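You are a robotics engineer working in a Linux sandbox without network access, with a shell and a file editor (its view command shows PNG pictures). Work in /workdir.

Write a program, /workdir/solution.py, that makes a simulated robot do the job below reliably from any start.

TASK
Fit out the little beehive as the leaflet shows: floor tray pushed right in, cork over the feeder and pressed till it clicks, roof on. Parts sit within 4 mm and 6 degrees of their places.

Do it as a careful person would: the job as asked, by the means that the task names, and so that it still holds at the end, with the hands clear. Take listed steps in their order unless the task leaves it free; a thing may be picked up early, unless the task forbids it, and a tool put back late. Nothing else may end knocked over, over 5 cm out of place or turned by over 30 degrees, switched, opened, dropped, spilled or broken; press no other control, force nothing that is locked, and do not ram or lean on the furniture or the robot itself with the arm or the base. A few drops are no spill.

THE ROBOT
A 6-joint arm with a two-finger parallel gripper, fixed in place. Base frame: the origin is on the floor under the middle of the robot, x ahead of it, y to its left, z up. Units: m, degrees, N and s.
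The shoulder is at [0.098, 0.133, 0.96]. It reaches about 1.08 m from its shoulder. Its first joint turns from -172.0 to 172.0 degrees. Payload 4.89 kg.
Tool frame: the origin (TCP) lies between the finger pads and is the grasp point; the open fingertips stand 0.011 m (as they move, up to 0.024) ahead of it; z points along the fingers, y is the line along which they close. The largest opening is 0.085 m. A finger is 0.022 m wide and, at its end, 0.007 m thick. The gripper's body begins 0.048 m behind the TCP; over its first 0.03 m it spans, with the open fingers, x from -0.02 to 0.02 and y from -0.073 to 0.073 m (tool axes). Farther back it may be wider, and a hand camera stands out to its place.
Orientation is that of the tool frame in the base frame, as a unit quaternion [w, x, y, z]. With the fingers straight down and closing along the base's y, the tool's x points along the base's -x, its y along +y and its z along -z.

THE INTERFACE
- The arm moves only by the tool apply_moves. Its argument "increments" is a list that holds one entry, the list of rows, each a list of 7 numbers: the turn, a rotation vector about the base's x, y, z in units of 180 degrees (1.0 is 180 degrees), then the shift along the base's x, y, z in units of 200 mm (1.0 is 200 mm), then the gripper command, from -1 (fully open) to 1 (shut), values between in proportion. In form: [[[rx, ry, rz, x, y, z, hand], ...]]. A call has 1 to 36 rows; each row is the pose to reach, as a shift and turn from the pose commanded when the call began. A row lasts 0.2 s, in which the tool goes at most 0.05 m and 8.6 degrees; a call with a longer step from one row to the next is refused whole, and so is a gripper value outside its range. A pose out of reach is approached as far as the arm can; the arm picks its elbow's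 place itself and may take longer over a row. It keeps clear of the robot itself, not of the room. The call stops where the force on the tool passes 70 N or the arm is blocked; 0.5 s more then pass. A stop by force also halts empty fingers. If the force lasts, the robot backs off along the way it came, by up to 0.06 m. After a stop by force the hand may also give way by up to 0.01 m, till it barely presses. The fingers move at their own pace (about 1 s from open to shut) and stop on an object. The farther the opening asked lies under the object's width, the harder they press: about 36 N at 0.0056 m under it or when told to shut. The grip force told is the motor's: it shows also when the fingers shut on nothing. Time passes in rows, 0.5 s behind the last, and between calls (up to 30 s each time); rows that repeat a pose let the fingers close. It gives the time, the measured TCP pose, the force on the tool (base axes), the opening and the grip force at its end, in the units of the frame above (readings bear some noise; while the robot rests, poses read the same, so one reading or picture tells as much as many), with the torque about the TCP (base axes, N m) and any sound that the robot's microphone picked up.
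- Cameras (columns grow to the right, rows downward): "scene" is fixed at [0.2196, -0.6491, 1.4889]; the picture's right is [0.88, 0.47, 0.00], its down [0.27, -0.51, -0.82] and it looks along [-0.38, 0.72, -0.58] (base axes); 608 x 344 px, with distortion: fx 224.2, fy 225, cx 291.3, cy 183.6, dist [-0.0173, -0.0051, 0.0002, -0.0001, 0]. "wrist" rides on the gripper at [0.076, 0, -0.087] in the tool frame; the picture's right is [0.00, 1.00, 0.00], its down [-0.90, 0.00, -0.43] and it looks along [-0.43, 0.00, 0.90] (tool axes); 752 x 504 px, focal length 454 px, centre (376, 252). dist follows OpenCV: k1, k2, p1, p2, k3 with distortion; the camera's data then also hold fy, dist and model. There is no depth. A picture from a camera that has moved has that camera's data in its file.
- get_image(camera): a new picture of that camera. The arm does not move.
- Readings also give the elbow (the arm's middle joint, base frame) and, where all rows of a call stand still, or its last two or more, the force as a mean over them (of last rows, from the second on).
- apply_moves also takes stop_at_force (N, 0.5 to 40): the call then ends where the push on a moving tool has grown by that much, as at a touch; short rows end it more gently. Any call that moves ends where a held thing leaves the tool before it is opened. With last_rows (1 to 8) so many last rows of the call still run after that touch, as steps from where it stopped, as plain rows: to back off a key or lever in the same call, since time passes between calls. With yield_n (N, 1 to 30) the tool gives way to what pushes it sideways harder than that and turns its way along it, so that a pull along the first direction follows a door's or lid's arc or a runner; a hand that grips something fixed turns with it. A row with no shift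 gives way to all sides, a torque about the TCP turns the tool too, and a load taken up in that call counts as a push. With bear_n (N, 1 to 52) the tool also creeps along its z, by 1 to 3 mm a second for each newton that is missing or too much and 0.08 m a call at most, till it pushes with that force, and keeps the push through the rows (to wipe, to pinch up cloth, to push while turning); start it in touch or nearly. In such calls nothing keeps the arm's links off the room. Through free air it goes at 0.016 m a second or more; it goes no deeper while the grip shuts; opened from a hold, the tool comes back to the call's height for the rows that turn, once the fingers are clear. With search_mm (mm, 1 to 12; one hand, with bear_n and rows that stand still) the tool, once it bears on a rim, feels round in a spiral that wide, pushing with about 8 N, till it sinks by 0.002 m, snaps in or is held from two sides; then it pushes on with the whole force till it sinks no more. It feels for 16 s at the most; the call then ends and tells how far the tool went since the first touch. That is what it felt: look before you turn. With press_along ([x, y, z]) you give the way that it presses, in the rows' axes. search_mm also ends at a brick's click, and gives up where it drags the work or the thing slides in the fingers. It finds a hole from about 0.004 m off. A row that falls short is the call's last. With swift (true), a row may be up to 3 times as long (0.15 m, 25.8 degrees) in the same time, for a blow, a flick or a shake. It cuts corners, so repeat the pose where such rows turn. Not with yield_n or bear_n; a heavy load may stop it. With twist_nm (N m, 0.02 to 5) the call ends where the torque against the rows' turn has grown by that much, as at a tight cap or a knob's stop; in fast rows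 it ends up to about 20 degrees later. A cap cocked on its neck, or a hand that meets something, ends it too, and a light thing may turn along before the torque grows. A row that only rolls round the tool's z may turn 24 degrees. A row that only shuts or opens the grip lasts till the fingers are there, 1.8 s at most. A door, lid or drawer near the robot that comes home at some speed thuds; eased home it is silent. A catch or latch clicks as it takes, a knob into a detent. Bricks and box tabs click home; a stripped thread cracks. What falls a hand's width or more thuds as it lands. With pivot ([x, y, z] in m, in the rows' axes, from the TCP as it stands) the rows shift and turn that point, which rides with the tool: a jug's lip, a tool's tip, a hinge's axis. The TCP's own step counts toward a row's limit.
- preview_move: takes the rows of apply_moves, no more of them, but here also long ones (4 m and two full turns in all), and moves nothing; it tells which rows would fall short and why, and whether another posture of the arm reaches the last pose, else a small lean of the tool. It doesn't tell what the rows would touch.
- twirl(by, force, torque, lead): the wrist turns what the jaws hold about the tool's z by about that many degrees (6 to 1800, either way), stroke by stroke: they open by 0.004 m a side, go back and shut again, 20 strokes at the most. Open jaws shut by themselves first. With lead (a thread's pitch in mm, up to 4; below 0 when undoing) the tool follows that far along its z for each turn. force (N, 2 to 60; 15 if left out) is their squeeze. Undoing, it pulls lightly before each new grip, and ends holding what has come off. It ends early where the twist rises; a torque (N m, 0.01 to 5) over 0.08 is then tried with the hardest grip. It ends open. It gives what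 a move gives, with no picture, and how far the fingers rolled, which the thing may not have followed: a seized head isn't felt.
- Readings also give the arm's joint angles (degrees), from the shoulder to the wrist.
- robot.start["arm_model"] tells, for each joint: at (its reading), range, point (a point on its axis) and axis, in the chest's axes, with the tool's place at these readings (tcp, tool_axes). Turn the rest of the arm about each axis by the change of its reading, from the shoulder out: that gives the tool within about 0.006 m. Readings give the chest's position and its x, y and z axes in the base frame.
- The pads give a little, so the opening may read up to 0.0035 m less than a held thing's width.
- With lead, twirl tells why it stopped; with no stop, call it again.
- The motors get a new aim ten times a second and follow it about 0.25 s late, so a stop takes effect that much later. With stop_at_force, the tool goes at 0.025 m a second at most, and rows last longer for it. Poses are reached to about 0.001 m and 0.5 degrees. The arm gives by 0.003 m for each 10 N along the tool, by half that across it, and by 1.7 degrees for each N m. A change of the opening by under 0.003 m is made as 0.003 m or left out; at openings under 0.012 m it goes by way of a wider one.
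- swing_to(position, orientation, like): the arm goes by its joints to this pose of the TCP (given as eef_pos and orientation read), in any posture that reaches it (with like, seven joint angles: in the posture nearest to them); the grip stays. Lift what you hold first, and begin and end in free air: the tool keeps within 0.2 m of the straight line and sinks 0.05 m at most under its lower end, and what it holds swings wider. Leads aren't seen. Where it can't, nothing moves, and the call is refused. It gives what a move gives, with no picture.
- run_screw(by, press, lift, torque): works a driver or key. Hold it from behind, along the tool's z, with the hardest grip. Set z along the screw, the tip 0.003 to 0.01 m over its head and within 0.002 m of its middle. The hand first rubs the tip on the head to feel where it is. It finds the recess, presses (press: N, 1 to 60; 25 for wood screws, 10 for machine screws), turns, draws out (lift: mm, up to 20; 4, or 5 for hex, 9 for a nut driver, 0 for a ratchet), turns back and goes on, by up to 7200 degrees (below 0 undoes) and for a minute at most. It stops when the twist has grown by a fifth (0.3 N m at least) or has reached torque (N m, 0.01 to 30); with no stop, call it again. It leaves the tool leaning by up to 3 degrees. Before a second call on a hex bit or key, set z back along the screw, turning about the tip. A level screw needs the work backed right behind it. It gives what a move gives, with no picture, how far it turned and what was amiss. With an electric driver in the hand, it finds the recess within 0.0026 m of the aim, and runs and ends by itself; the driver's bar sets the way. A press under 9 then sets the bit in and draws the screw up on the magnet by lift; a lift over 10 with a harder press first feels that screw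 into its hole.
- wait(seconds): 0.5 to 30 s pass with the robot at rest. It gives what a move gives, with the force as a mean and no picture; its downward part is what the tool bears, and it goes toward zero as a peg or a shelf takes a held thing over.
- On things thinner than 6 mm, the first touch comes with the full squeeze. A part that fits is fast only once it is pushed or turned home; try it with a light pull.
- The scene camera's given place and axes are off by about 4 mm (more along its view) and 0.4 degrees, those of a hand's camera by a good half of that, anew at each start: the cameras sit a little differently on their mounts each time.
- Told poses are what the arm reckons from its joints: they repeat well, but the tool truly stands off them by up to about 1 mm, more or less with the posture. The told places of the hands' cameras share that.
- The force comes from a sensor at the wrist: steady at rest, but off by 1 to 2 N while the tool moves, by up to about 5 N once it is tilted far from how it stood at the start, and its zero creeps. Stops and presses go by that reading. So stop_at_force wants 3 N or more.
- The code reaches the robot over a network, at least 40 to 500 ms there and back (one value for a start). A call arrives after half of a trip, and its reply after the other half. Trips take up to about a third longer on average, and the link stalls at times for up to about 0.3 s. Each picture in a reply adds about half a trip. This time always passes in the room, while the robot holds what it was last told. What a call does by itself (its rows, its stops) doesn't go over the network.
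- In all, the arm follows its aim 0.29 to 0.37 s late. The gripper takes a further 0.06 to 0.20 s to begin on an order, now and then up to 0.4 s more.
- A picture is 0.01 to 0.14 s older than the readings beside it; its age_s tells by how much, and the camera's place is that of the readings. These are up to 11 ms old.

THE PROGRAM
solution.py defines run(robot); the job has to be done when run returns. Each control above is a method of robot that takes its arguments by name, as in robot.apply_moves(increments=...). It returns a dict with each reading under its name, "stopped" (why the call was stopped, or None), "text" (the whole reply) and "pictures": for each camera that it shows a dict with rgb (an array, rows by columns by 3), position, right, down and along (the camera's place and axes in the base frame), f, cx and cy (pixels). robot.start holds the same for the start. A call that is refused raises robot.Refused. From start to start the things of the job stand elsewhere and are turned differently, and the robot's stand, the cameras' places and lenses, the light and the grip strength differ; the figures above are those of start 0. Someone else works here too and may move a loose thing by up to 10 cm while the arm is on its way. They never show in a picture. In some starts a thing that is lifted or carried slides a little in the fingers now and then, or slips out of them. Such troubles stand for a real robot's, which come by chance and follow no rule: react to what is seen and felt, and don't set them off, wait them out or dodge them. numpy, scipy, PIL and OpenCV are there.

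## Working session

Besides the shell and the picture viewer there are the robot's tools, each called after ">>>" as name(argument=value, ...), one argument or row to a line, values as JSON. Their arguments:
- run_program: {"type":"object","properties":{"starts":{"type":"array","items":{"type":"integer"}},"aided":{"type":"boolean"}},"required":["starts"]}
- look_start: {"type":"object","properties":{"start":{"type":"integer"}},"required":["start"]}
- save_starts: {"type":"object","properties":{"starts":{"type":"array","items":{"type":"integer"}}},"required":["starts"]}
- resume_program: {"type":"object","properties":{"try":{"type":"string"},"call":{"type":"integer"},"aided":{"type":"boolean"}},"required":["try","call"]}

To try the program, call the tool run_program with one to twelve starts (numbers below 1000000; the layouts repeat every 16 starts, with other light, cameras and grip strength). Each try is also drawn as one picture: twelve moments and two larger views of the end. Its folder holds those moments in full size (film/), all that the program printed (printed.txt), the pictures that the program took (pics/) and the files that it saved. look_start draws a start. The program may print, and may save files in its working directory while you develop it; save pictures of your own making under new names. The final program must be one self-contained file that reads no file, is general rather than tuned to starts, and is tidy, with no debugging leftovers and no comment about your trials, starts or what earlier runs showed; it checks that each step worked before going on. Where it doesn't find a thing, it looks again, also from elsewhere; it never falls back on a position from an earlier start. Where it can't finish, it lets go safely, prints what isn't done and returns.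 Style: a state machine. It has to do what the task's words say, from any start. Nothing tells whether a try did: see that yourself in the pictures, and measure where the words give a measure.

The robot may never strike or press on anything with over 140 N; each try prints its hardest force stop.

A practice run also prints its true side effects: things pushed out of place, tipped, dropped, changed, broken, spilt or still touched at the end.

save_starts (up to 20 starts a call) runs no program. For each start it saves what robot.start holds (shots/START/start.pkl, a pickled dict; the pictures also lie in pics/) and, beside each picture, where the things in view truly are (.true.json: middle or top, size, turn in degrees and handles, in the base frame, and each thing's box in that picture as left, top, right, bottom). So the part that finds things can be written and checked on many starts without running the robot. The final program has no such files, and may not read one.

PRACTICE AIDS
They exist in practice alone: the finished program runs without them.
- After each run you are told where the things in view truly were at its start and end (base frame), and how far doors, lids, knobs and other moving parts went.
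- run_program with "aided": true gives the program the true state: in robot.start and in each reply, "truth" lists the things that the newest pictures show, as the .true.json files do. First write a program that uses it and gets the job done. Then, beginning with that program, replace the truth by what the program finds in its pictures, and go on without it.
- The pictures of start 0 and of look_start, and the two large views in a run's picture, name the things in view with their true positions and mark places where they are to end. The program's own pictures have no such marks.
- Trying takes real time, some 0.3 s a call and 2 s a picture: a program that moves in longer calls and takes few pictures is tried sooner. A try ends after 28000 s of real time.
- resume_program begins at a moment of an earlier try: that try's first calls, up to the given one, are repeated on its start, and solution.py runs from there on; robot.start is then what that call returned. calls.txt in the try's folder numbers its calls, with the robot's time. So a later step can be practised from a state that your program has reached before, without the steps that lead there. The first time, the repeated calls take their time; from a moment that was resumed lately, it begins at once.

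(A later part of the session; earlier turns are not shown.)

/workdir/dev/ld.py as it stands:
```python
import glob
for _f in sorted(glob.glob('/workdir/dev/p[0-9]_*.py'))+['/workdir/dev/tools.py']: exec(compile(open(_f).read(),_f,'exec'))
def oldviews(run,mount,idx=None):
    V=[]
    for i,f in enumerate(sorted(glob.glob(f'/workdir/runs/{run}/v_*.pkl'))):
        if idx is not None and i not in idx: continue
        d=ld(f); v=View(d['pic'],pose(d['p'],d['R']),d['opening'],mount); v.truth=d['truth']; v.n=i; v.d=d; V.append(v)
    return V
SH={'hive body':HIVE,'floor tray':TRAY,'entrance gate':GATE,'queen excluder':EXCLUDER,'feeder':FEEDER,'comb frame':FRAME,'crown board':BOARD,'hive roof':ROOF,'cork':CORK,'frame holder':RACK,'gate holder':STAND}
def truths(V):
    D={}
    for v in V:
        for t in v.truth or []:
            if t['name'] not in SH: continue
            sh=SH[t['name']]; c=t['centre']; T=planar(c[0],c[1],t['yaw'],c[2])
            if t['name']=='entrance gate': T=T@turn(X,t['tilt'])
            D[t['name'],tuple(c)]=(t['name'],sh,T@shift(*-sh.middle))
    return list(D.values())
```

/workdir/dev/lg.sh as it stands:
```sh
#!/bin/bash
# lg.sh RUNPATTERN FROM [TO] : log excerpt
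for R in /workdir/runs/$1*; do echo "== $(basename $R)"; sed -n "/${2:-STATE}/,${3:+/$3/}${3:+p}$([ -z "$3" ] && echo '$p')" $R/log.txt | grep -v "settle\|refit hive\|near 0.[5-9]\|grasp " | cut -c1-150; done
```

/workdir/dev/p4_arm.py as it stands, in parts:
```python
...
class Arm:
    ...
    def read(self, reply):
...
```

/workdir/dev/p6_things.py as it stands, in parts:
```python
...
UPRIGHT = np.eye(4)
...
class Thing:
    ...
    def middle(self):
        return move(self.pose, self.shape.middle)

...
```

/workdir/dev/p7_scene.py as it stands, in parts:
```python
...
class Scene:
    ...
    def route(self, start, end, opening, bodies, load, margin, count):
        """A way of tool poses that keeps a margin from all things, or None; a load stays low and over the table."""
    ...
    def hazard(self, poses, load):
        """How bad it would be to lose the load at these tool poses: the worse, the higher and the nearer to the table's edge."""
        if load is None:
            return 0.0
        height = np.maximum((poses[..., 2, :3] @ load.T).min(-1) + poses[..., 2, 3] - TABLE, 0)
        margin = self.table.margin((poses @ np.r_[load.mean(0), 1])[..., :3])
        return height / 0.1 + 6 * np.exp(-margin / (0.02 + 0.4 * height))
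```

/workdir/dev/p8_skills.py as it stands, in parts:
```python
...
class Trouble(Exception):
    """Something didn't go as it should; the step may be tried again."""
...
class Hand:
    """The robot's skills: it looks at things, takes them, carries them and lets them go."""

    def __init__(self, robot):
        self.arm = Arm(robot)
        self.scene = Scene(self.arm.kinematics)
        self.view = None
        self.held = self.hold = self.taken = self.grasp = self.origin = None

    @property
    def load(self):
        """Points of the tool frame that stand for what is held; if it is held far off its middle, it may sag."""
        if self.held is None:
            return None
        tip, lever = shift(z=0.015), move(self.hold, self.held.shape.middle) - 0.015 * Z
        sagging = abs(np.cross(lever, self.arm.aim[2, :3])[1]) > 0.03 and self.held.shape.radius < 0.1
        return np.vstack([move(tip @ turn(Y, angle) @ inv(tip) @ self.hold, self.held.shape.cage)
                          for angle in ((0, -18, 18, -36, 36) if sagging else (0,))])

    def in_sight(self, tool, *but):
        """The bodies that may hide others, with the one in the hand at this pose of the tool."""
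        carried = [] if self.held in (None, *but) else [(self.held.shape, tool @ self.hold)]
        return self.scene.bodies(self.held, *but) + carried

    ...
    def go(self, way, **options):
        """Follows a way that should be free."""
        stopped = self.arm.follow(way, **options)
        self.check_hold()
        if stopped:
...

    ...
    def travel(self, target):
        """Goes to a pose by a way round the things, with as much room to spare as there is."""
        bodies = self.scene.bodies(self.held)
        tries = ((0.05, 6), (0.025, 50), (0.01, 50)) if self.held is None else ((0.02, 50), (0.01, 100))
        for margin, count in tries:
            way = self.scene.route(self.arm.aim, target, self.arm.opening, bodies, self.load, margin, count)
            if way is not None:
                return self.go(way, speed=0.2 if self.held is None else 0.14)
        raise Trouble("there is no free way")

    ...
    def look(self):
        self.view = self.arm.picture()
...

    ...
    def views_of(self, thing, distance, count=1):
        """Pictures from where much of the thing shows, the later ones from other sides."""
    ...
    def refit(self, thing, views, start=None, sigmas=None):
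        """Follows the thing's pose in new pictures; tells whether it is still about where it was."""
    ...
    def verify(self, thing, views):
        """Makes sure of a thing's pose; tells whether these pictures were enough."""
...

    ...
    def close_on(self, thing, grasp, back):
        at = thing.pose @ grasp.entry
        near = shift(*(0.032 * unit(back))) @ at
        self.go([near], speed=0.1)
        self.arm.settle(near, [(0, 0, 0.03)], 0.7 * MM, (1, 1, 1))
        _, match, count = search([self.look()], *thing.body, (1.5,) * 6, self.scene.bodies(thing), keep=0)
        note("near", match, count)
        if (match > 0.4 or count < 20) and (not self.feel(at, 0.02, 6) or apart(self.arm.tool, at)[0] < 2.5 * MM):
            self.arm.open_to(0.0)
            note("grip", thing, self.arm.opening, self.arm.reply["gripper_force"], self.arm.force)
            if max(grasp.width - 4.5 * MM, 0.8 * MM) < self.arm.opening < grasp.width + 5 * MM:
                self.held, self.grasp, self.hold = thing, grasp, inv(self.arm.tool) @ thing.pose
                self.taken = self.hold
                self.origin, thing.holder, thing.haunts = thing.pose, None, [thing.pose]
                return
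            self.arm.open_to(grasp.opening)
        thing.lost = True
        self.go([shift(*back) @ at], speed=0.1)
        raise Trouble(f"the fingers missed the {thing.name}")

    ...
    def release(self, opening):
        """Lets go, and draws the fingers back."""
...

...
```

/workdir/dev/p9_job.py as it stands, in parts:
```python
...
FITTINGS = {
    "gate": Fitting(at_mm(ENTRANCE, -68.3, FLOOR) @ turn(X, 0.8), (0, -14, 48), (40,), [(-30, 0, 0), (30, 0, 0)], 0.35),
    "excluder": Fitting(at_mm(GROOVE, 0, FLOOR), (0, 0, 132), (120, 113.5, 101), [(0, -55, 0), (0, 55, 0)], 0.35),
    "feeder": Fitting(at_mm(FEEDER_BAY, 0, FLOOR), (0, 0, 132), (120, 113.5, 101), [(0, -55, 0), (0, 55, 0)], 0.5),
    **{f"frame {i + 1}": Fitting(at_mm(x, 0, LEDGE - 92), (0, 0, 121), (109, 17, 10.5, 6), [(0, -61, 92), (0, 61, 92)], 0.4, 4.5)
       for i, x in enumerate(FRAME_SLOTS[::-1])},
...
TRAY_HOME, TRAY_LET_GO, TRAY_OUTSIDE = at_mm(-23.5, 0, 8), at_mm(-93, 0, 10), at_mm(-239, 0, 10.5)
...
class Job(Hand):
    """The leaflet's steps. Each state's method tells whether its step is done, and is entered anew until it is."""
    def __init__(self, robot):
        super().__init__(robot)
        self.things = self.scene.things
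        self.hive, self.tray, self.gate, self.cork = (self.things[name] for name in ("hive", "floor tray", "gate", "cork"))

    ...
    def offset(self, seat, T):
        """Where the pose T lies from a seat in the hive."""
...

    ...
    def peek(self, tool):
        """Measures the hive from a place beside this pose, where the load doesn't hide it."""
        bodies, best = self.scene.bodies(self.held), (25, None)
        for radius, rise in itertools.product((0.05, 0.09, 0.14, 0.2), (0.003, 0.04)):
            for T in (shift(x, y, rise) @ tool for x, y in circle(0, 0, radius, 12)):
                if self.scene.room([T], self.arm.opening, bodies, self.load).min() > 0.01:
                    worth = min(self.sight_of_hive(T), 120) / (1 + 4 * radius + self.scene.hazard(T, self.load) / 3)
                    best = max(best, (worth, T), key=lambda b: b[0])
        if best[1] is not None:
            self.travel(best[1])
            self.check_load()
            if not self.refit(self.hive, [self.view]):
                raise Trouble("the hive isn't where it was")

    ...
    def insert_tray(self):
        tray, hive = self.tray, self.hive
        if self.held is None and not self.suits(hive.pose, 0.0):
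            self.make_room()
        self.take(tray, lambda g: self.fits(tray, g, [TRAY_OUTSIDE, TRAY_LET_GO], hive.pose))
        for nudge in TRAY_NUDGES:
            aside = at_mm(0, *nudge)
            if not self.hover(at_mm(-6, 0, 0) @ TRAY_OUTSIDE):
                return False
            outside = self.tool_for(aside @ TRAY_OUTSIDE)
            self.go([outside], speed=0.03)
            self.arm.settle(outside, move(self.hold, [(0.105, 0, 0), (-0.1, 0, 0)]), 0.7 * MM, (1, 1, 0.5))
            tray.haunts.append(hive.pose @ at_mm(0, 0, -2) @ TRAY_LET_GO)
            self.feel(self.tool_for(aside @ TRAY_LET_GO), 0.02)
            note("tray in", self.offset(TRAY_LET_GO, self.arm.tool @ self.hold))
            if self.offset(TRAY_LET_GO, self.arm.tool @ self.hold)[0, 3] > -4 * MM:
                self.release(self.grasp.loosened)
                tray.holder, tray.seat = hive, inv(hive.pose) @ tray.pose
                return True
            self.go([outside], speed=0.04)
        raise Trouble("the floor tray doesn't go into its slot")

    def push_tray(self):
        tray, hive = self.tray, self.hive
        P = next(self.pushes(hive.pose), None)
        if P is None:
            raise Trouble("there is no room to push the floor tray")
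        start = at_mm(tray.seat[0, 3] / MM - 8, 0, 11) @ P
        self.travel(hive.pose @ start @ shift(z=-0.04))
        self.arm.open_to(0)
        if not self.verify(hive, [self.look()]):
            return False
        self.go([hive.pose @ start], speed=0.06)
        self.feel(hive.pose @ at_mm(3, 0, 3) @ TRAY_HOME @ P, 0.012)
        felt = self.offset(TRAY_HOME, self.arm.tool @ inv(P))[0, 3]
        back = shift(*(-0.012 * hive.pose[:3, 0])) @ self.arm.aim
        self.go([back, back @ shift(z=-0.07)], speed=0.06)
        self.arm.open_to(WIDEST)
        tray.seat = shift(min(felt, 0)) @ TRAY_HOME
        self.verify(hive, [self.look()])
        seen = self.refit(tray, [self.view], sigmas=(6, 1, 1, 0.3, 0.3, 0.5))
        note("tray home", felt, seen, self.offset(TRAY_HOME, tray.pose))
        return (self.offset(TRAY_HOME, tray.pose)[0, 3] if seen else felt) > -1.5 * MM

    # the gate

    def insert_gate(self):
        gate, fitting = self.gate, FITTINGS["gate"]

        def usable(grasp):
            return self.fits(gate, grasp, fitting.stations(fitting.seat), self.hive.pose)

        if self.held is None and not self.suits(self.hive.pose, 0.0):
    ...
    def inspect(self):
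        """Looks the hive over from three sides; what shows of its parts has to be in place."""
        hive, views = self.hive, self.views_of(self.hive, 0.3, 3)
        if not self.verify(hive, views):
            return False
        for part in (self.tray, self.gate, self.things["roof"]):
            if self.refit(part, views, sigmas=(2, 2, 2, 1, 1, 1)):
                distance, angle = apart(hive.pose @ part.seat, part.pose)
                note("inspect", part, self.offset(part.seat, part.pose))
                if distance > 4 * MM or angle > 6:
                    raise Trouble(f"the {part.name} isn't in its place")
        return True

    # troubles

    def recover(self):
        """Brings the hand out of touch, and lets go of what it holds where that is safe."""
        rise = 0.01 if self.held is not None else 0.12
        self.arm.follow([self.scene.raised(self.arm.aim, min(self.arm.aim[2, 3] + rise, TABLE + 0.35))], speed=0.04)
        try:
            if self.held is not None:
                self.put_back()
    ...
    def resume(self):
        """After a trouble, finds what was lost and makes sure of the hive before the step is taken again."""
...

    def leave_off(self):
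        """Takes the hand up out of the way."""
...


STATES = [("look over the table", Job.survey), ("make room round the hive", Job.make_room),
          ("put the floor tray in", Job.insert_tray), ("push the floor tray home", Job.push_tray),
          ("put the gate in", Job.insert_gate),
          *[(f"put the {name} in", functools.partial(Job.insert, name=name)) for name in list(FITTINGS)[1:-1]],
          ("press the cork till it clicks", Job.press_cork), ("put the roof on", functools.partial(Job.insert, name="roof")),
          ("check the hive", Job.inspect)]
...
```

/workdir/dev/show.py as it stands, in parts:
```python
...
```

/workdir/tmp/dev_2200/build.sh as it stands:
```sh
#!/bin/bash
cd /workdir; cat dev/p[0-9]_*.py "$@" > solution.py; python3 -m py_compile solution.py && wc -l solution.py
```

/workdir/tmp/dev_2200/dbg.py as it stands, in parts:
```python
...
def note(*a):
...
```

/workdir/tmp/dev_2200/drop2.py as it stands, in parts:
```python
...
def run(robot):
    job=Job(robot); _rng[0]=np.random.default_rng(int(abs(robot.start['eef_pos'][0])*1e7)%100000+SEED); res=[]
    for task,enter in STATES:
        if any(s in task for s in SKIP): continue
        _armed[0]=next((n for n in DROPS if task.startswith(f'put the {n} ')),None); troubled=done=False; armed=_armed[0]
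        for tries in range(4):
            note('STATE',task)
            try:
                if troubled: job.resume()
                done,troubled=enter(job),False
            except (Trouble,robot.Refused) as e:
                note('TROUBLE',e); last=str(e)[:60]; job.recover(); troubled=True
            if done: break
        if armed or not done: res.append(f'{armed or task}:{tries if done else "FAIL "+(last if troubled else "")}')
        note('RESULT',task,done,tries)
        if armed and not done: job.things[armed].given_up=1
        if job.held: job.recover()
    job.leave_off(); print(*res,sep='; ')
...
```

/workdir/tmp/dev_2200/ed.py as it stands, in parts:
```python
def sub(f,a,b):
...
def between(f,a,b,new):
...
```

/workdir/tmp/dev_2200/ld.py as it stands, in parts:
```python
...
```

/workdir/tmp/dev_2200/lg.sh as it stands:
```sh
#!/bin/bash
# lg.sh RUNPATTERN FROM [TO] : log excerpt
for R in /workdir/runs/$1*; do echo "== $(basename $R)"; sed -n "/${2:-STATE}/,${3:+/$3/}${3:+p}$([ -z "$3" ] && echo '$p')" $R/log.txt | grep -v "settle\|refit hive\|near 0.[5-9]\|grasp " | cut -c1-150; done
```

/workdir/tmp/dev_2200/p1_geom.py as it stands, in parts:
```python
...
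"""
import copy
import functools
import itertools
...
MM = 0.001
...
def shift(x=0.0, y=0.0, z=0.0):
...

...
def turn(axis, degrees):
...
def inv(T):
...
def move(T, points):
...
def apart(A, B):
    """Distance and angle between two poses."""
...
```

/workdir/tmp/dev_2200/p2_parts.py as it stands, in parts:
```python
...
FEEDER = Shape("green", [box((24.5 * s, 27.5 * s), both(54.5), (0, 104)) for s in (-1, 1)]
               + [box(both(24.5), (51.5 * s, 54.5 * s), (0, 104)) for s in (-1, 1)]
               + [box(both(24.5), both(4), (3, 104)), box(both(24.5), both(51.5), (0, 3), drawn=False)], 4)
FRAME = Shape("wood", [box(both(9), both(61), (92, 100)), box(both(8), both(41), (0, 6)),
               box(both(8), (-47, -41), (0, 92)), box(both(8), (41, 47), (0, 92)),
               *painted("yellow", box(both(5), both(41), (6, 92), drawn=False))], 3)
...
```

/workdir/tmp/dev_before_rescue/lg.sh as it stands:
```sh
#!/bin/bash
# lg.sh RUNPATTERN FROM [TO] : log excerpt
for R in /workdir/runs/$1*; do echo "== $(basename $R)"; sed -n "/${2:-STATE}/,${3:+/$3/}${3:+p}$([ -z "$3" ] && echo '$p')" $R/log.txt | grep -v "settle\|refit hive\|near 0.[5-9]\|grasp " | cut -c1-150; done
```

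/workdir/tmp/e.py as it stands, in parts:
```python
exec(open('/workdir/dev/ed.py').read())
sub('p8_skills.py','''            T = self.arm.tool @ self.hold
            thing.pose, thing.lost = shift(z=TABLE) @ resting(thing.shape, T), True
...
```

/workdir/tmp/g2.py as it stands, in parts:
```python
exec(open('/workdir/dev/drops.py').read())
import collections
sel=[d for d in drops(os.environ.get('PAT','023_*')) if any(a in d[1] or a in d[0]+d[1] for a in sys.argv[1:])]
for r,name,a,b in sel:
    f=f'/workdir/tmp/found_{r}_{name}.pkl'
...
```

```bash
cd /workdir; dev/lg.sh 027_start18 "STATE put the gate" | head -32; dev/lg.sh 027_start9 "STATE put the gate" | head -60;  dev/lg.sh 027_start8 "STATE put the floor" "STATE push" | head -40
```

```text
== 027_start18
#65 v21 t166 STATE put the gate in
#68 v22 t175 refit gate [-1.4 -3.8 0.2|-1.8 0.2 -2.2] 0.6907 171
#72 v23 t183 grip gate 0.06 39.2 [-0.61  0.38  0.45]
#72 v23 t183 draw out [0.0 0.0 25.0|0.0 0.0 0.0]
#74 v24 t186 hold gate 0.6822 119 [-0.1 0.1 -0.2|0.1 0.1 -0.0]
#74 v24 t186 slid gate 0.781 119 [-0.8 0.2 -0.1|0.2 1.5 -0.1]
#74 v24 t186 lay gate [400.0 308.0 740.0|-17.0 0.0 0.0] [400.0 314.0 740.0|-90.0 -0.0 -0.0]
#83 v26 t216 refit gate [-0.5 0.6 -12.9|0.7 0.6 0.6] 0.6289 382
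#86 v27 t224 refit gate [0.5 0.9 -0.1|0.2 0.2 -0.5] 0.7827 189
#90 v28 t231 grip gate 0.0099 39.7 [ 0.05  1.52 -0.87]
#90 v28 t231 draw out [0.0 0.0 55.0|0.0 0.0 0.0]
#92 v29 t235 hold gate 0.7932 110 [-0.1 -0.8 0.3|0.2 -0.1 0.0]
#92 v29 t235 sight 120.7
#92 v29 t235 TROUBLE there is no free way
#97 v29 t259 STATE put the gate in
#105 v32 t278 refit gate [-0.2 -0.5 -0.1|-0.1 -0.1 0.5] 0.7787 189
#109 v33 t286 grip gate 0.0099 40.1 [-0.62  1.88 -0.92]
#109 v33 t286 draw out [0.0 0.0 55.0|0.0 0.0 0.0]
#111 v34 t289 hold gate 0.8399 109 [-0.2 -0.0 0.2|0.1 -0.0 -0.1]
#111 v34 t289 sight 120.7
#111 v34 t289 TROUBLE there is no free way
#116 v34 t313 STATE put the gate in
#124 v37 t332 refit gate [-0.3 0.0 0.1|0.0 0.1 0.2] 0.7778 189
#128 v38 t340 grip gate 0.0099 39.8 [-0.58  1.79 -0.75]
#128 v38 t340 draw out [0.0 0.0 55.0|0.0 0.0 0.0]
#130 v39 t343 hold gate 0.7812 109 [-0.0 -0.2 0.4|0.0 -0.0 0.1]
#130 v39 t343 sight 120.7
#130 v39 t343 TROUBLE there is no free way
#135 v39 t367 STATE put the gate in
#143 v42 t386 refit gate [0.3 -0.3 -0.0|-0.2 -0.1 -0.1] 0.7369 189
#147 v43 t393 grip gate 0.0099 39.8 [-0.39  2.21 -0.84]
== 027_start9
#59 v18 t160 STATE put the gate in
#62 v19 t171 refit gate [3.1 1.0 -1.2|-0.0 0.1 -1.6] 0.8236 133
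#66 v20 t179 grip gate 0.0679 38.8 [0.5  0.68 3.44]
#68 v20 t182 TROUBLE the fingers missed the gate
#69 v20 t186 STATE put the gate in
#74 v22 t196 refit gate holder [-0.4 0.7 0.6|-0.0 0.1 -0.4] 0.6468 293
#74 v22 t196 anyhow gate 1.157 [1016.9 -303.2 742.8|34.8 75.5 116.8] 0.6611 294 -0.001165
#76 v23 t207 refit gate holder [-0.0 -0.1 -0.0|-0.0 0.0 0.2] 0.6395 336
#76 v23 t207 anyhow gate 1.17 [1017.2 -302.9 742.4|33.6 76.0 114.8] 0.6345 458 -0.000679
#76 v23 t207 found gate [1017.2 -302.9 742.4|33.6 76.0 114.8]
#83 v26 t244 refit gate [0.1 -1.2 -0.7|-0.3 0.1 -0.4] 0.8099 131
#88 v27 t253 grip gate 0.0665 41.4 [-0.72  0.93  2.45]
#90 v27 t257 TROUBLE the fingers missed the gate
#91 v27 t261 STATE put the gate in
#96 v29 t271 refit gate holder [-0.2 0.0 0.0|0.0 -0.0 -0.5] 0.6371 293
#96 v29 t271 anyhow gate 1.136 [1016.2 -302.3 742.9|34.7 75.6 115.9] 0.6384 292 -0.0008747
#98 v30 t282 refit gate holder [0.1 0.0 0.0|-0.0 -0.0 0.4] 0.6329 336
#98 v30 t282 anyhow gate 1.152 [1016.6 -302.1 742.5|33.5 75.5 114.9] 0.6144 458 -0.0005479
#98 v30 t282 found gate [1016.6 -302.1 742.5|33.5 75.5 114.9]
#105 v33 t320 refit gate [0.4 -1.5 -0.9|0.1 -0.1 -0.5] 0.8045 131
#109 v34 t327 grip gate 0.066 41.5 [0.03 0.53 1.72]
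#111 v34 t331 TROUBLE the fingers missed the gate
#112 v34 t335 STATE put the gate in
#117 v36 t345 refit gate holder [0.0 0.2 -0.0|0.0 0.0 -0.1] 0.663 293
#117 v36 t345 anyhow gate 1.151 [1015.0 -300.2 742.8|35.2 74.8 115.4] 0.6501 294 -0.0009721
#119 v37 t356 refit gate holder [0.0 -0.2 -0.0|0.0 0.0 0.3] 0.6435 336
#119 v37 t356 anyhow gate 1.167 [1015.0 -300.1 742.6|34.4 75.1 113.9] 0.6303 460 -0.0005715
#119 v37 t356 found gate [1015.0 -300.1 742.6|34.4 75.1 113.9]
#126 v40 t392 refit gate [0.0 -1.4 -0.4|-0.2 0.1 -0.5] 0.8062 131
#132 v41 t402 grip gate 0.0665 42 [-0.36  0.97  2.22]
#134 v41 t406 TROUBLE the fingers missed the gate
#135 v41 t410 STATE put the gate in
#140 v43 t419 refit gate holder [-0.1 -0.2 0.3|-0.0 0.0 -0.1] 0.6216 293
#140 v43 t419 anyhow gate 1.197 [1013.9 -298.7 743.1|36.0 74.1 115.4] 0.6798 296 -0.0009249
#144 v45 t437 refit gate holder [0.1 0.4 -0.0|0.0 -0.0 0.2] 0.5581 404
#144 v45 t437 anyhow gate 1.151 [1014.3 -298.5 741.9|34.0 74.2 113.6] 0.63 624 -0.0009853
#144 v45 t437 found gate [1014.3 -298.5 741.9|34.0 74.2 113.6]
#151 v48 t478 refit gate [0.2 -0.4 -0.4|1.2 -0.2 -0.2] 0.7928 132
#156 v49 t486 grip gate 0.0636 42.6 [-0.5   1.07  1.12]
#156 v49 t486 draw out [0.0 0.0 25.0|0.0 0.0 0.0]
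#158 v50 t489 hold gate 0.8722 66 [0.2 -0.3 0.1|0.0 0.0 -0.0]
#158 v50 t489 lay gate [427.1 369.0 743.6|62.3 36.0 52.3] [427.1 369.0 742.8|61.4 35.4 52.5]
#167 v52 t520 refit gate [0.7 -1.1 0.6|-1.2 -1.2 -0.8] 0.6263 389
#170 v53 t525 refit gate [-0.0 -0.8 -0.8|-0.0 -0.0 0.3] 0.7807 167
#174 v54 t532 grip gate 0.06 43.6 [-0.67 -0.42  0.74]
#174 v54 t532 draw out [0.0 0.0 25.0|0.0 0.0 0.0]
#176 v55 t534 hold gate 0.4178 128 [-0.3 1.0 -0.2|-0.1 -0.0 -0.2]
#176 v55 t534 slid gate 0.9016 129 [-1.4 0.9 -0.0|-1.3 -0.4 0.1]
#176 v55 t534 lay gate [259.0 416.4 740.0|-8.4 31.3 -147.1] [262.0 411.2 740.0|-29.6 110.4 -110.4]
#184 v57 t559 refit gate [0.8 0.3 -17.6|0.2 0.3 -0.9] 0.69 353
#187 v58 t565 refit gate [0.5 1.5 0.1|0.5 -0.2 0.5] 0.7816 189
#191 v59 t572 grip gate 0.0101 45.1 [-2.14  1.57  1.35]
#191 v59 t572 draw out [0.0 0.0 55.0|0.0 0.0 0.0]
#193 v60 t575 hold gate 0.8505 110 [-0.1 -0.4 0.0|-0.1 -0.1 0.2]
#193 v60 t575 sight 118.7
#193 v60 t575 TROUBLE there is no free way
#198 v60 t597 STATE put the gate in
#203 v62 t609 hive to [660.0 200.0 740.0|0.0 0.0 74.3] [658.4 191.5 740.2|0.0 -0.0 74.3]
#210 v64 t622 grip hive 0.012 44.8 [ 1.07 -0.87  0.83]
== 027_start8
#41 v15 t104 STATE put the floor tray in
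#44 v16 t110 refit floor tray [-0.0 -0.9 -0.1|-0.0 0.0 0.0] 0.8725 141
#49 v17 t119 grip floor tray 0.0069 34.8 [ 0.08 -0.27  1.05]
#49 v17 t119 draw out [0.0 0.0 25.0|0.0 0.0 0.0]
#51 v18 t121 hold floor tray 0.7865 66 [-0.2 -0.1 -0.3|-0.2 -0.1 -0.1]
#51 v18 t121 sight 0
#53 v19 t130 hold floor tray 0.7647 66 [0.1 -0.4 -0.3|-0.2 -0.1 -0.2]
#56 v19 t140 tray in [-45.1 0.5 -0.0|0.1 0.1 0.1]
#57 v19 t143 sight 0
#59 v20 t145 hold floor tray 0.74 67 [0.2 -0.5 -0.2|-0.2 -0.1 -0.2]
#62 v20 t155 tray in [-41.6 -0.1 -1.8|-0.0 -0.3 0.0]
#63 v20 t158 sight 0
#65 v21 t162 hold floor tray 0.7809 66 [0.2 -0.3 -0.2|-0.1 -0.1 -0.2]
#74 v21 t180 tray in [-38.5 0.2 2.4|0.1 -0.1 0.2]
#75 v21 t184 sight 0
#77 v22 t188 hold floor tray 0.7714 68 [0.1 -0.4 -0.0|-0.1 -0.1 -0.2]
#81 v22 t199 tray in [-37.0 0.9 -1.4|0.0 0.1 -0.2]
#82 v22 t203 sight 0
#84 v23 t207 hold floor tray 0.776 66 [-0.1 -0.2 -0.2|-0.2 -0.1 -0.1]
#86 v23 t215 tray in [-35.5 -0.8 1.3|0.0 -0.0 -0.3]
#87 v23 t219 TROUBLE the floor tray doesn't go into its slot
#92 v23 t238 STATE put the floor tray in
#103 v28 t261 refit roof [-0.1 -1.6 -0.8|-0.0 0.0 0.2] 0.5926 532
#103 v28 t261 refit crown board [-0.2 0.7 -0.4|0.0 -0.0 -0.2] 0.6243 336
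#103 v28 t261 refit rack [-0.7 0.4 0.5|-0.0 0.1 -0.0] 0.607 211
#103 v28 t261 refit gate holder [0.6 4.2 0.8|0.3 -0.1 0.4] 0.4373 100
#103 v28 t261 anyhow hive 0.8782 [622.6 279.5 739.4|0.0 0.0 63.4] 0.6383 1439 -0.0007168
#109 v31 t293 refit roof [-0.3 0.1 -0.4|0.0 0.0 -0.1] 0.6059 906
#109 v31 t293 refit crown board [-0.1 -0.3 -0.3|0.0 -0.0 0.4] 0.6907 611
#109 v31 t293 refit floor tray [0.5 -0.2 -0.5|0.1 0.0 -0.1] 0.729 725
#109 v31 t293 refit rack [-0.1 0.2 -0.4|-0.0 -0.0 0.1] 0.6018 539
#109 v31 t293 refit gate holder [0.6 4.2 0.8|0.3 -0.1 0.4] 0.4303 99
#109 v31 t293 anyhow hive 1.039 [622.8 279.7 739.5|0.0 -0.0 63.4] 0.6412 3232 -0.0005841
#109 v31 t293 found hive [622.8 279.7 739.5|0.0 -0.0 63.4]
#112 v32 t329 refit floor tray [-0.4 -0.1 0.5|-0.0 -0.0 0.1] 0.8813 141
#116 v33 t336 grip floor tray 0.0069 34.8 [-0.1  -0.54  0.89]
#116 v33 t336 draw out [0.0 0.0 25.0|0.0 0.0 0.0]
#118 v34 t338 hold floor tray 0.7701 66 [-0.1 0.4 -0.1|-0.1 -0.1 0.1]
#118 v34 t338 sight 0
```

```bash
cd /workdir; grep "grasp gate\|grip gate" runs/027_start9/log.txt | head -4;  grep -h "grasp gate\|grip gate" runs/02[01]_start9/log.txt | head -8; for s in 3 6 12; do echo $s; grep -B6 "fingers missed" runs/027_start$s/log.txt | cut -c1-140; done; for s in 7 15 9; do echo $s; grep -B4 "slipped" runs/027_start$s/log.txt | cut -c1-140; done; sed -n '/STATE make/,/tray in/p' runs/027_start8/log.txt | cut -c1-150; python3 dev/show.py 027_start8 15 19 20 23 24 25
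```

```text
#59 v18 t160 grasp gate [0.0 7.0 52.7|45.2 -45.2 81.5] 2 [-0.067 -0.028  0.053]
#66 v20 t179 grip gate 0.0679 38.8 [0.5  0.68 3.44]
#80 v25 t229 grasp gate [0.0 7.0 52.7|45.2 -45.2 81.5] 1.333 [-0.065 -0.034  0.052]
#88 v27 t253 grip gate 0.0665 41.4 [-0.72  0.93  2.45]
#51 v16 t150 grasp gate [0.0 7.0 40.7|45.2 -45.2 81.5] 1.573 [-0.064 -0.035  0.052]
#58 v18 t168 grip gate 0.0636 42.4 [-0.83  0.8   1.3 ]
#67 v20 t195 grasp gate [0.0 7.9 61.4|83.7 -83.7 58.6] 0 [-0.003  0.004  0.09 ]
#74 v22 t209 grip gate 0.06 44 [-0.31 -0.75  0.52]
#82 v24 t231 grasp gate [0.0 -28.9 78.8|-106.7 106.7 34.7] 0.07168 [-0.063  0.036  0.052]
#89 v26 t245 grip gate 0.0101 44.3 [ 0.36 -1.17  0.58]
#52 v16 t144 grasp gate [0.0 7.0 52.7|45.2 -45.2 81.5] 2 [-0.067 -0.028  0.053]
#60 v18 t162 grip gate 0.0679 39.4 [0.17 0.59 3.4 ]
3
#102 v34 t322 STATE put the gate in
#107 v36 t332 refit hive [0.3 0.2 -0.6|0.0 -0.0 -0.0] 0.7266 1080
#107 v36 t332 grasp gate [0.0 -28.9 78.8|-106.7 106.7 34.7] 0.07168 [0.036 0.063 0.054]
#110 v37 t340 refit gate [-0.3 0.7 -0.4|-0.3 0.2 -0.0] 0.7772 189
#111 v37 t342 settle 0 [0.056 0.199 0.237]
#112 v38 t342 near 0 159
#113 v38 t344 TROUBLE the fingers missed the gate
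6
#114 v34 t303 STATE put the gate in
#119 v36 t315 refit hive [-0.1 0.3 0.0|0.0 0.0 0.2] 0.745 1085
#119 v36 t315 grasp gate [0.0 -32.3 75.4|-98.9 -98.9 -44.0] 0.1378 [ 0.001 -0.059  0.068]
#122 v37 t321 refit gate [0.1 -0.8 -0.9|-0.6 -0.2 0.6] 0.7997 179
#123 v37 t324 settle 0 [0.087 0.328 0.05 ]
#124 v38 t324 near 0.05504 161
#125 v38 t326 TROUBLE the fingers missed the gate
12
#138 v39 t352 STATE put the gate in
#143 v41 t363 refit hive [-0.0 0.0 -0.0|-0.0 0.0 -0.0] 0.7054 1071
#143 v41 t363 grasp gate [0.0 -28.9 78.8|-106.7 106.7 34.7] 0.07168 [0.036 0.062 0.054]
#146 v42 t369 refit gate [-0.2 -0.3 0.3|-0.1 0.3 0.0] 0.841 189
#147 v42 t372 settle 0 [0.075 0.258 0.09 ]
#148 v43 t372 near 0 158
#149 v43 t374 TROUBLE the fingers missed the gate
7
#125 v40 t335 near 0.7803 157
#127 v40 t340 grip gate 0.0101 40.8 [-0.06 -0.1   0.73]
#127 v40 t340 draw out [0.0 0.0 55.0|0.0 0.0 0.0]
#128 v40 t343    reply stopped in row 12: the held thing left the tool; the commanded pose is now the measured one [-0.1 -0.2  0.9] 
#128 v40 t343 TROUBLE the gate slipped out of the fingers
15
#126 v38 t318 near 0.7757 158
#128 v38 t322 grip gate 0.0099 27.8 [-1.28  2.53  1.2 ]
#128 v38 t322 draw out [0.0 0.0 55.0|0.0 0.0 0.0]
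#129 v38 t325    reply stopped in row 12: the held thing left the tool; the commanded pose is now the measured one [-1.3  1.9  0.8] 
#129 v38 t325 TROUBLE the gate slipped out of the fingers
9
#210 v64 t622 grip hive 0.012 44.8 [ 1.07 -0.87  0.83]
#210 v64 t622 draw out [0.0 0.0 25.0|0.0 0.0 0.0]
#212 v65 t624 hold hive 0.7264 79 [-0.1 -0.2 -0.0|-0.3 -0.1 0.0]
#213 v65 t627    reply stopped in row 6: the held thing left the tool; the commanded pose is now the measured one [ 0.  -0.3  0.8] 
#213 v65 t627 TROUBLE the hive slipped out of the fingers
#21 v9 t32 STATE make room round the hive
#21 v9 t32 hive to [560.0 200.0 740.0|0.0 0.0 65.4] [524.1 157.6 739.9|0.0 -0.0 -129.6]
#21 v9 t32 grasp hive [0.0 62.0 134.5|180.0 0.0 0.0] 0 [-0.    0.    0.09]
#24 v10 t67 refit hive [-0.5 -0.0 -0.2|-0.0 0.0 -0.1] 0.7531 241
#25 v10 t70 settle 0 [0.164 0.073 0.273]
#26 v11 t70 near 0.7822 107
#28 v11 t74 grip hive 0.012 35 [ 0.17 -0.27  0.99]
#28 v11 t74 draw out [0.0 0.0 25.0|0.0 0.0 0.0]
#30 v12 t77 hold hive 0.08525 55 [-0.0 0.1 0.0|0.0 0.0 0.1]
#30 v12 t77 slid hive 0.7358 57 [0.2 0.9 -0.3|0.9 0.5 0.1]
#41 v15 t104 refit hive [-0.7 1.5 -0.2|0.0 -0.0 -0.1] 0.5428 1566
#41 v15 t104 mount [-2.821  3.103 -0.946  0.382 -0.121 -0.098] [558.5 200.0 740.0|0.1 -0.0 65.3]
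#41 v15 t104 STATE put the floor tray in
```

View /workdir/tmp/o.png

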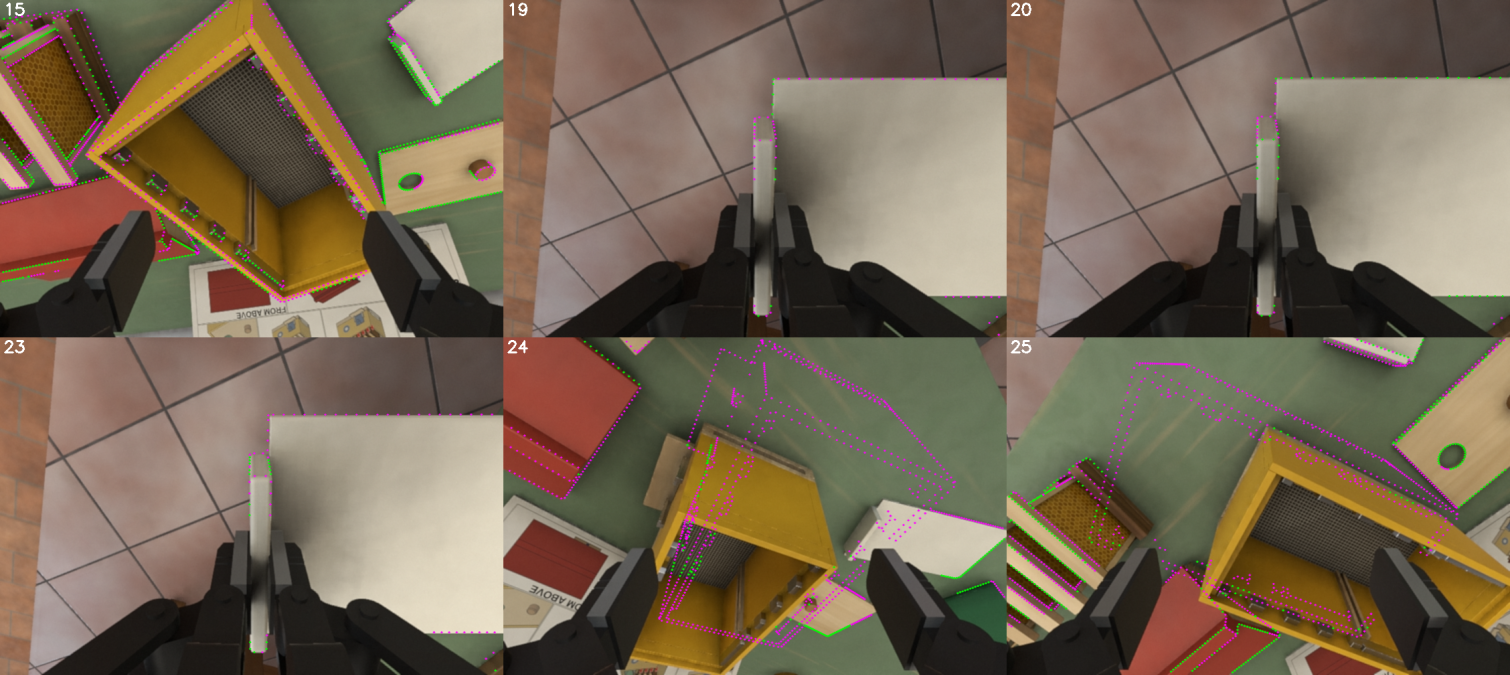

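```bash
cd /workdir; python3 - <<'E'
exec(open('dev/ed.py').read())
between('p8_skills.py','''    @property
    def load(self):''','''    def in_sight''','''    def load(self, sag=0):
        """Points of the tool frame that stand for what is held, and for how far it may sag if it is held off its middle."""
        if self.held is None:
            return None
        shape, tip = self.held.shape, shift(z=0.015)
        lever = abs(np.cross(move(inv(tip) @ self.hold, shape.middle), self.arm.aim[2, :3])[1])
        angles = np.linspace(-sag, sag, 5) if sag and lever > 0.04 and shape in (FRAME, FEEDER) else [0]
        return np.vstack([move(tip @ turn(Y, angle) @ inv(tip) @ self.hold, shape.cage) for angle in angles])

''')
sub('p8_skills.py','''        tries = ((0.05, 6), (0.025, 50), (0.01, 50)) if self.held is None else ((0.02, 50), (0.01, 100))
        for margin, count in tries:
            way = self.scene.route(self.arm.aim, target, self.arm.opening, bodies, self.load, margin, count)''',
'''        tries = ((0.05, 6, 0), (0.025, 50, 0), (0.01, 50, 0)) if self.held is None else ((0.02, 50, 36), (0.02, 50, 12), (0.01, 100, 0))
        for margin, count, sag in tries:
            way = self.scene.route(self.arm.aim, target, self.arm.opening, bodies, self.load(sag), margin, count)''')
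sub('p8_skills.py','bodies, self.load)\n            end','bodies, self.load())\n            end')
sub('p9_job.py','bodies, self.load).min()','bodies, self.load()).min()')
sub('p9_job.py','hazard(T, self.load)','hazard(T, self.load())')
sub('p8_skills.py','''self.arm.opening < grasp.width + 5 * MM:''','''self.arm.opening < grasp.width + (5 + apart(grasp.entry, grasp.pose)[1] / 3) * MM:''')
between('p9_job.py','''            note("tray in"''','''    def push_tray''','''            note("tray in", self.offset(TRAY_LET_GO, self.arm.tool @ self.hold))
            inside = self.offset(TRAY_LET_GO, self.arm.tool @ self.hold)[0, 3] > -4 * MM
            if inside and self.refit(hive, [self.look()]):
                self.release(self.grasp.loosened)
                tray.holder, tray.seat = hive, inv(hive.pose) @ tray.pose
                return True
            self.go([outside], speed=0.04)
            if inside:
                raise Trouble("the hive isn't where it was")
            self.peek(outside)
        raise Trouble("the floor tray doesn't go into its slot")

''')
between('p9_job.py','''        self.verify(hive, [self.look()])
        seen = self.refit(tray''','''    # the gate''','''        views = [self.look()]
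        if not (self.refit(hive, views) and self.refit(tray, views, sigmas=(6, 1, 1, 0.3, 0.3, 0.5))):
            self.verify(hive, self.views_of(hive, 0.3, 2))
            self.verify(tray, self.views_of(tray, 0.3, 2))
        off = self.offset(TRAY_HOME, tray.pose)
        note("tray home", felt, off)
        if np.abs(off[1:3, 3]).max() < 5 * MM and apart(off, UPRIGHT)[1] < 6:
            tray.holder, tray.seat = hive, shift(min(off[0, 3], 0)) @ TRAY_HOME
            return off[0, 3] > -1.5 * MM
        tray.holder = None
        self.done.discard("put the floor tray in")
        return False

''')
sub('p9_job.py','''        self.things = self.scene.things
''','''        self.things, self.done = self.scene.things, set()
''')
between('p9_job.py','''        for part in (self.tray, self.gate, self.things["roof"]):''','''    # troubles''','''        for name, step in (("floor tray", "push the floor tray home"), ("gate", "put the gate in"), ("roof", "put the roof on")):
            part = self.things[name]
            if self.refit(part, views, sigmas=(2, 2, 2, 1, 1, 1)):
                distance, angle = apart(hive.pose @ part.seat, part.pose)
                note("inspect", part, self.offset(part.seat, part.pose))
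                if distance > 4 * MM or angle > 6:
                    part.seat = inv(hive.pose) @ part.pose
                    self.done.discard(step)
                    return False
        return True

''')
sub('p9_job.py','''        if not self.refit(self.hive, [self.view]):
                raise Trouble("the hive isn't where it was")''','''        if not self.refit(self.hive, [self.view]):
                raise Trouble("the hive isn't where it was")''')
between('p9_job.py','''STATES = [''',None,'''STATES = {"look over the table": Job.survey,
          "make room round the hive": Job.make_room,
          "put the floor tray in": Job.insert_tray,
          "push the floor tray home": Job.push_tray,
          "put the gate in": Job.insert_gate,
          **{f"put the {name} in": functools.partial(Job.insert, name=name) for name in list(FITTINGS)[1:-1]},
          "press the cork till it clicks": Job.press_cork,
          "put the roof on": functools.partial(Job.insert, name="roof"),
          "check the hive": Job.inspect}
TRIES = 8


def run(robot):
    """Always enters the first state that isn't done; a state may find that an earlier one has to be done again."""
    job, tries, troubled = Job(robot), collections.Counter(), False
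    while (left := [state for state in STATES if state not in job.done]) and tries[left[0]] < TRIES:
        state = left[0]
        tries[state] += 1
        note("STATE", state)
        try:
            if troubled:
                job.resume()
            troubled = False
            if STATES[state](job):
                job.done.add(state)
        except (Trouble, robot.Refused) as trouble:
            print(f"While trying to {state}: {trouble}.")
            note("TROUBLE", trouble)
            troubled = True
            job.recover()
    job.leave_off()
    print(f"Not done: {'; '.join(left)}." if left else "The hive is fitted out.")
''')
sub('p1_geom.py','import copy\n','import collections\nimport copy\n')
sub('drop2.py','for task,enter in STATES:','for task,enter in STATES.items():')
E
sed -n '/def recover/,/^STATES/p' dev/p9_job.py; dev/build.sh dev/dbg.py
```

```text
    def recover(self):
        """Brings the hand out of touch, and lets go of what it holds where that is safe."""
        rise = 0.01 if self.held is not None else 0.12
        self.arm.follow([self.scene.raised(self.arm.aim, min(self.arm.aim[2, 3] + rise, TABLE + 0.35))], speed=0.04)
        try:
            if self.held is not None:
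                self.put_back()
        except Trouble:
            if self.held is not None:
                self.arm.follow([shift(z=-0.4) @ self.arm.aim], speed=0.02, stop_at_force=4)
                self.release(self.grasp.opening)

    def resume(self):
        """After a trouble, finds what was lost and makes sure of the hive before the step is taken again."""
        if self.scene.table is not None:
            for thing in self.things.values():
                if thing.lost:
                    self.find(thing)
            self.verify(self.hive, self.views_of(self.hive, 0.3, 2))

    def leave_off(self):
        """Takes the hand up out of the way."""
        self.arm.follow([self.scene.raised(self.arm.aim, TABLE + 0.35)], speed=0.1)


STATES = {"look over the table": Job.survey,
2233 solution.py
```

>>> run_program(
  starts=[7,8,9],
  aided=true,
)

```text
start 7: the program ran to its end; ended at 872 s after 400 calls; force stops 0; side effects: none; picture: runs/028_start7/film.png
truly, at the start (base frame, m): hive body middle [0.574, 0.202, 0.813], turned 69.0 degrees; floor tray middle [0.309, 0.388, 0.754], turned 98.0 degrees; entrance gate middle [0.836, -0.215, 0.745], turned 54.0 degrees; queen excluder middle [0.774, -0.074, 0.803], turned -45.0 degrees; feeder middle [0.202, 0.518, 0.792], turned 124.0 degrees; comb frame middle [0.654, 0.046, 0.798], turned -45.0 degrees; comb frame middle [0.684, 0.016, 0.798], turned -45.0 degrees; comb frame middle [0.713, -0.013, 0.798], turned -45.0 degrees; comb frame middle [0.743, -0.043, 0.798], turned -45.0 degrees; crown board middle [0.485, 0.499, 0.751], turned -36.0 degrees; hive roof middle [0.855, 0.084, 0.778], turned -44.0 degrees; cork middle [0.943, -0.086, 0.75], turned 158.0 degrees
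truly, at the end (base frame, m): hive body middle [0.596, 0.235, 0.813], turned 69.0 degrees; floor tray middle [0.573, 0.218, 0.762], turned 69.0 degrees; hive roof middle [0.583, 0.241, 0.908], turned -111.0 degrees; frame holder middle [0.716, -0.015, 0.754], turned -45.0 degrees
While trying to put the frame 3 in: the frame 3 doesn't go in.
The hive is fitted out.

start 8: the program ran to its end; ended at 614 s after 254 calls; force stops 0; side effects: none; picture: runs/028_start8/film.png
truly, at the start (base frame, m): hive body middle [0.512, 0.167, 0.813], turned -130.0 degrees; floor tray middle [0.335, 0.322, 0.754], turned 163.0 degrees; entrance gate middle [0.821, -0.231, 0.751], turned -64.0 degrees; queen excluder middle [0.702, -0.132, 0.803], turned -54.0 degrees; feeder middle [0.214, 0.47, 0.792], turned -51.0 degrees; comb frame middle [0.602, 0.006, 0.798], turned -54.0 degrees; comb frame middle [0.627, -0.028, 0.798], turned -54.0 degrees; comb frame middle [0.651, -0.062, 0.798], turned -54.0 degrees; comb frame middle [0.676, -0.096, 0.798], turned -54.0 degrees; crown board middle [0.481, 0.465, 0.751], turned -40.0 degrees; hive roof middle [0.839, 0.063, 0.778], turned -43.0 degrees; cork middle [0.723, -0.222, 0.75], turned 133.0 degrees
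truly, at the end (base frame, m): hive body middle [0.572, 0.194, 0.813], turned 65.0 degrees; floor tray middle [0.548, 0.179, 0.762], turned 65.0 degrees; entrance gate middle [0.61, 0.118, 0.802], turned 66.0 degrees; queen excluder middle [0.679, -0.121, 0.814], turned -54.0 degrees; feeder middle [0.214, 0.47, 0.792], turned -51.0 degrees; comb frame middle [0.602, 0.006, 0.798], turned -54.0 degrees; comb frame middle [0.627, -0.028, 0.798], turned -54.0 degrees; comb frame middle [0.651, -0.062, 0.798], turned -54.0 degrees; comb frame middle [0.675, -0.095, 0.798], turned -54.0 degrees; crown board middle [0.481, 0.465, 0.751], turned -40.0 degrees; hive roof middle [0.839, 0.063, 0.778], turned -43.0 degrees; cork middle [0.723, -0.222, 0.75], turned 133.0 degrees; frame holder middle [0.652, -0.063, 0.754], turned -54.0 degrees
While trying to put the excluder in: the excluder doesn't go in.
While trying to put the excluder in: the fingers missed the excluder.
While trying to put the excluder in: the excluder can't be taken.
While trying to put the excluder in: the excluder can't be taken.
While trying to put the excluder in: the excluder can't be taken.
While trying to put the excluder in: the excluder can't be taken.
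While trying to put the excluder in: the excluder can't be taken.
While trying to put the excluder in: the excluder can't be taken.
Not done: put the excluder in; put the feeder in; put the frame 1 in; put the frame 2 in; put the frame 3 in; put the frame 4 in; put the crown board in; put the cork in; press the cork till it clicks; put the roof on; check the hive.

start 9: the program ran to its end; ended at 768 s after 290 calls; force stops 0; side effects: none; picture: runs/028_start9/film.png
truly, at the start (base frame, m): hive body middle [0.673, 0.188, 0.813], turned 74.0 degrees; floor tray middle [0.4, 0.324, 0.754], turned -79.0 degrees; entrance gate middle [1.047, -0.279, 0.745], turned 134.0 degrees; queen excluder middle [0.838, -0.134, 0.803], turned -42.0 degrees; feeder middle [0.392, 0.581, 0.792], turned -102.0 degrees; comb frame middle [0.71, -0.021, 0.798], turned -42.0 degrees; comb frame middle [0.742, -0.049, 0.798], turned -42.0 degrees; comb frame middle [0.773, -0.077, 0.798], turned -42.0 degrees; comb frame middle [0.805, -0.105, 0.798], turned -42.0 degrees; crown board middle [0.63, 0.507, 0.751], turned 52.0 degrees; hive roof middle [0.951, 0.01, 0.778], turned -41.0 degrees; cork middle [0.77, -0.224, 0.75], turned -168.0 degrees
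truly, at the end (base frame, m): hive body middle [0.673, 0.188, 0.813], turned 74.0 degrees; floor tray middle [0.652, 0.169, 0.762], turned 74.0 degrees; queen excluder middle [0.818, -0.126, 0.814], turned -42.0 degrees; feeder middle [0.392, 0.581, 0.792], turned -102.0 degrees; comb frame middle [0.711, -0.022, 0.798], turned -42.0 degrees; comb frame middle [0.743, -0.05, 0.798], turned -42.0 degrees; comb frame middle [0.774, -0.078, 0.798], turned -42.0 degrees; comb frame middle [0.805, -0.105, 0.798], turned -42.0 degrees; crown board middle [0.63, 0.507, 0.751], turned 52.0 degrees; hive roof middle [0.951, 0.01, 0.778], turned -41.0 degrees; cork middle [0.77, -0.224, 0.75], turned -168.0 degrees; leaflet middle [0.939, 0.374, 0.873], turned -45.0 degrees
While trying to put the gate in: the fingers missed the gate.
While trying to put the excluder in: the excluder doesn't go in.
While trying to put the excluder in: the fingers missed the excluder.
While trying to put the excluder in: the excluder can't be taken.
While trying to put the excluder in: the excluder can't be taken.
While trying to put the excluder in: the excluder can't be taken.
While trying to put the excluder in: the excluder can't be taken.
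While trying to put the excluder in: the excluder can't be taken.
Not done: put the excluder in; put the feeder in; put the frame 1 in; put the frame 2 in; put the frame 3 in; put the frame 4 in; put the crown board in; put the cork in; press the cork till it clicks; put the roof on; check the hive.
```

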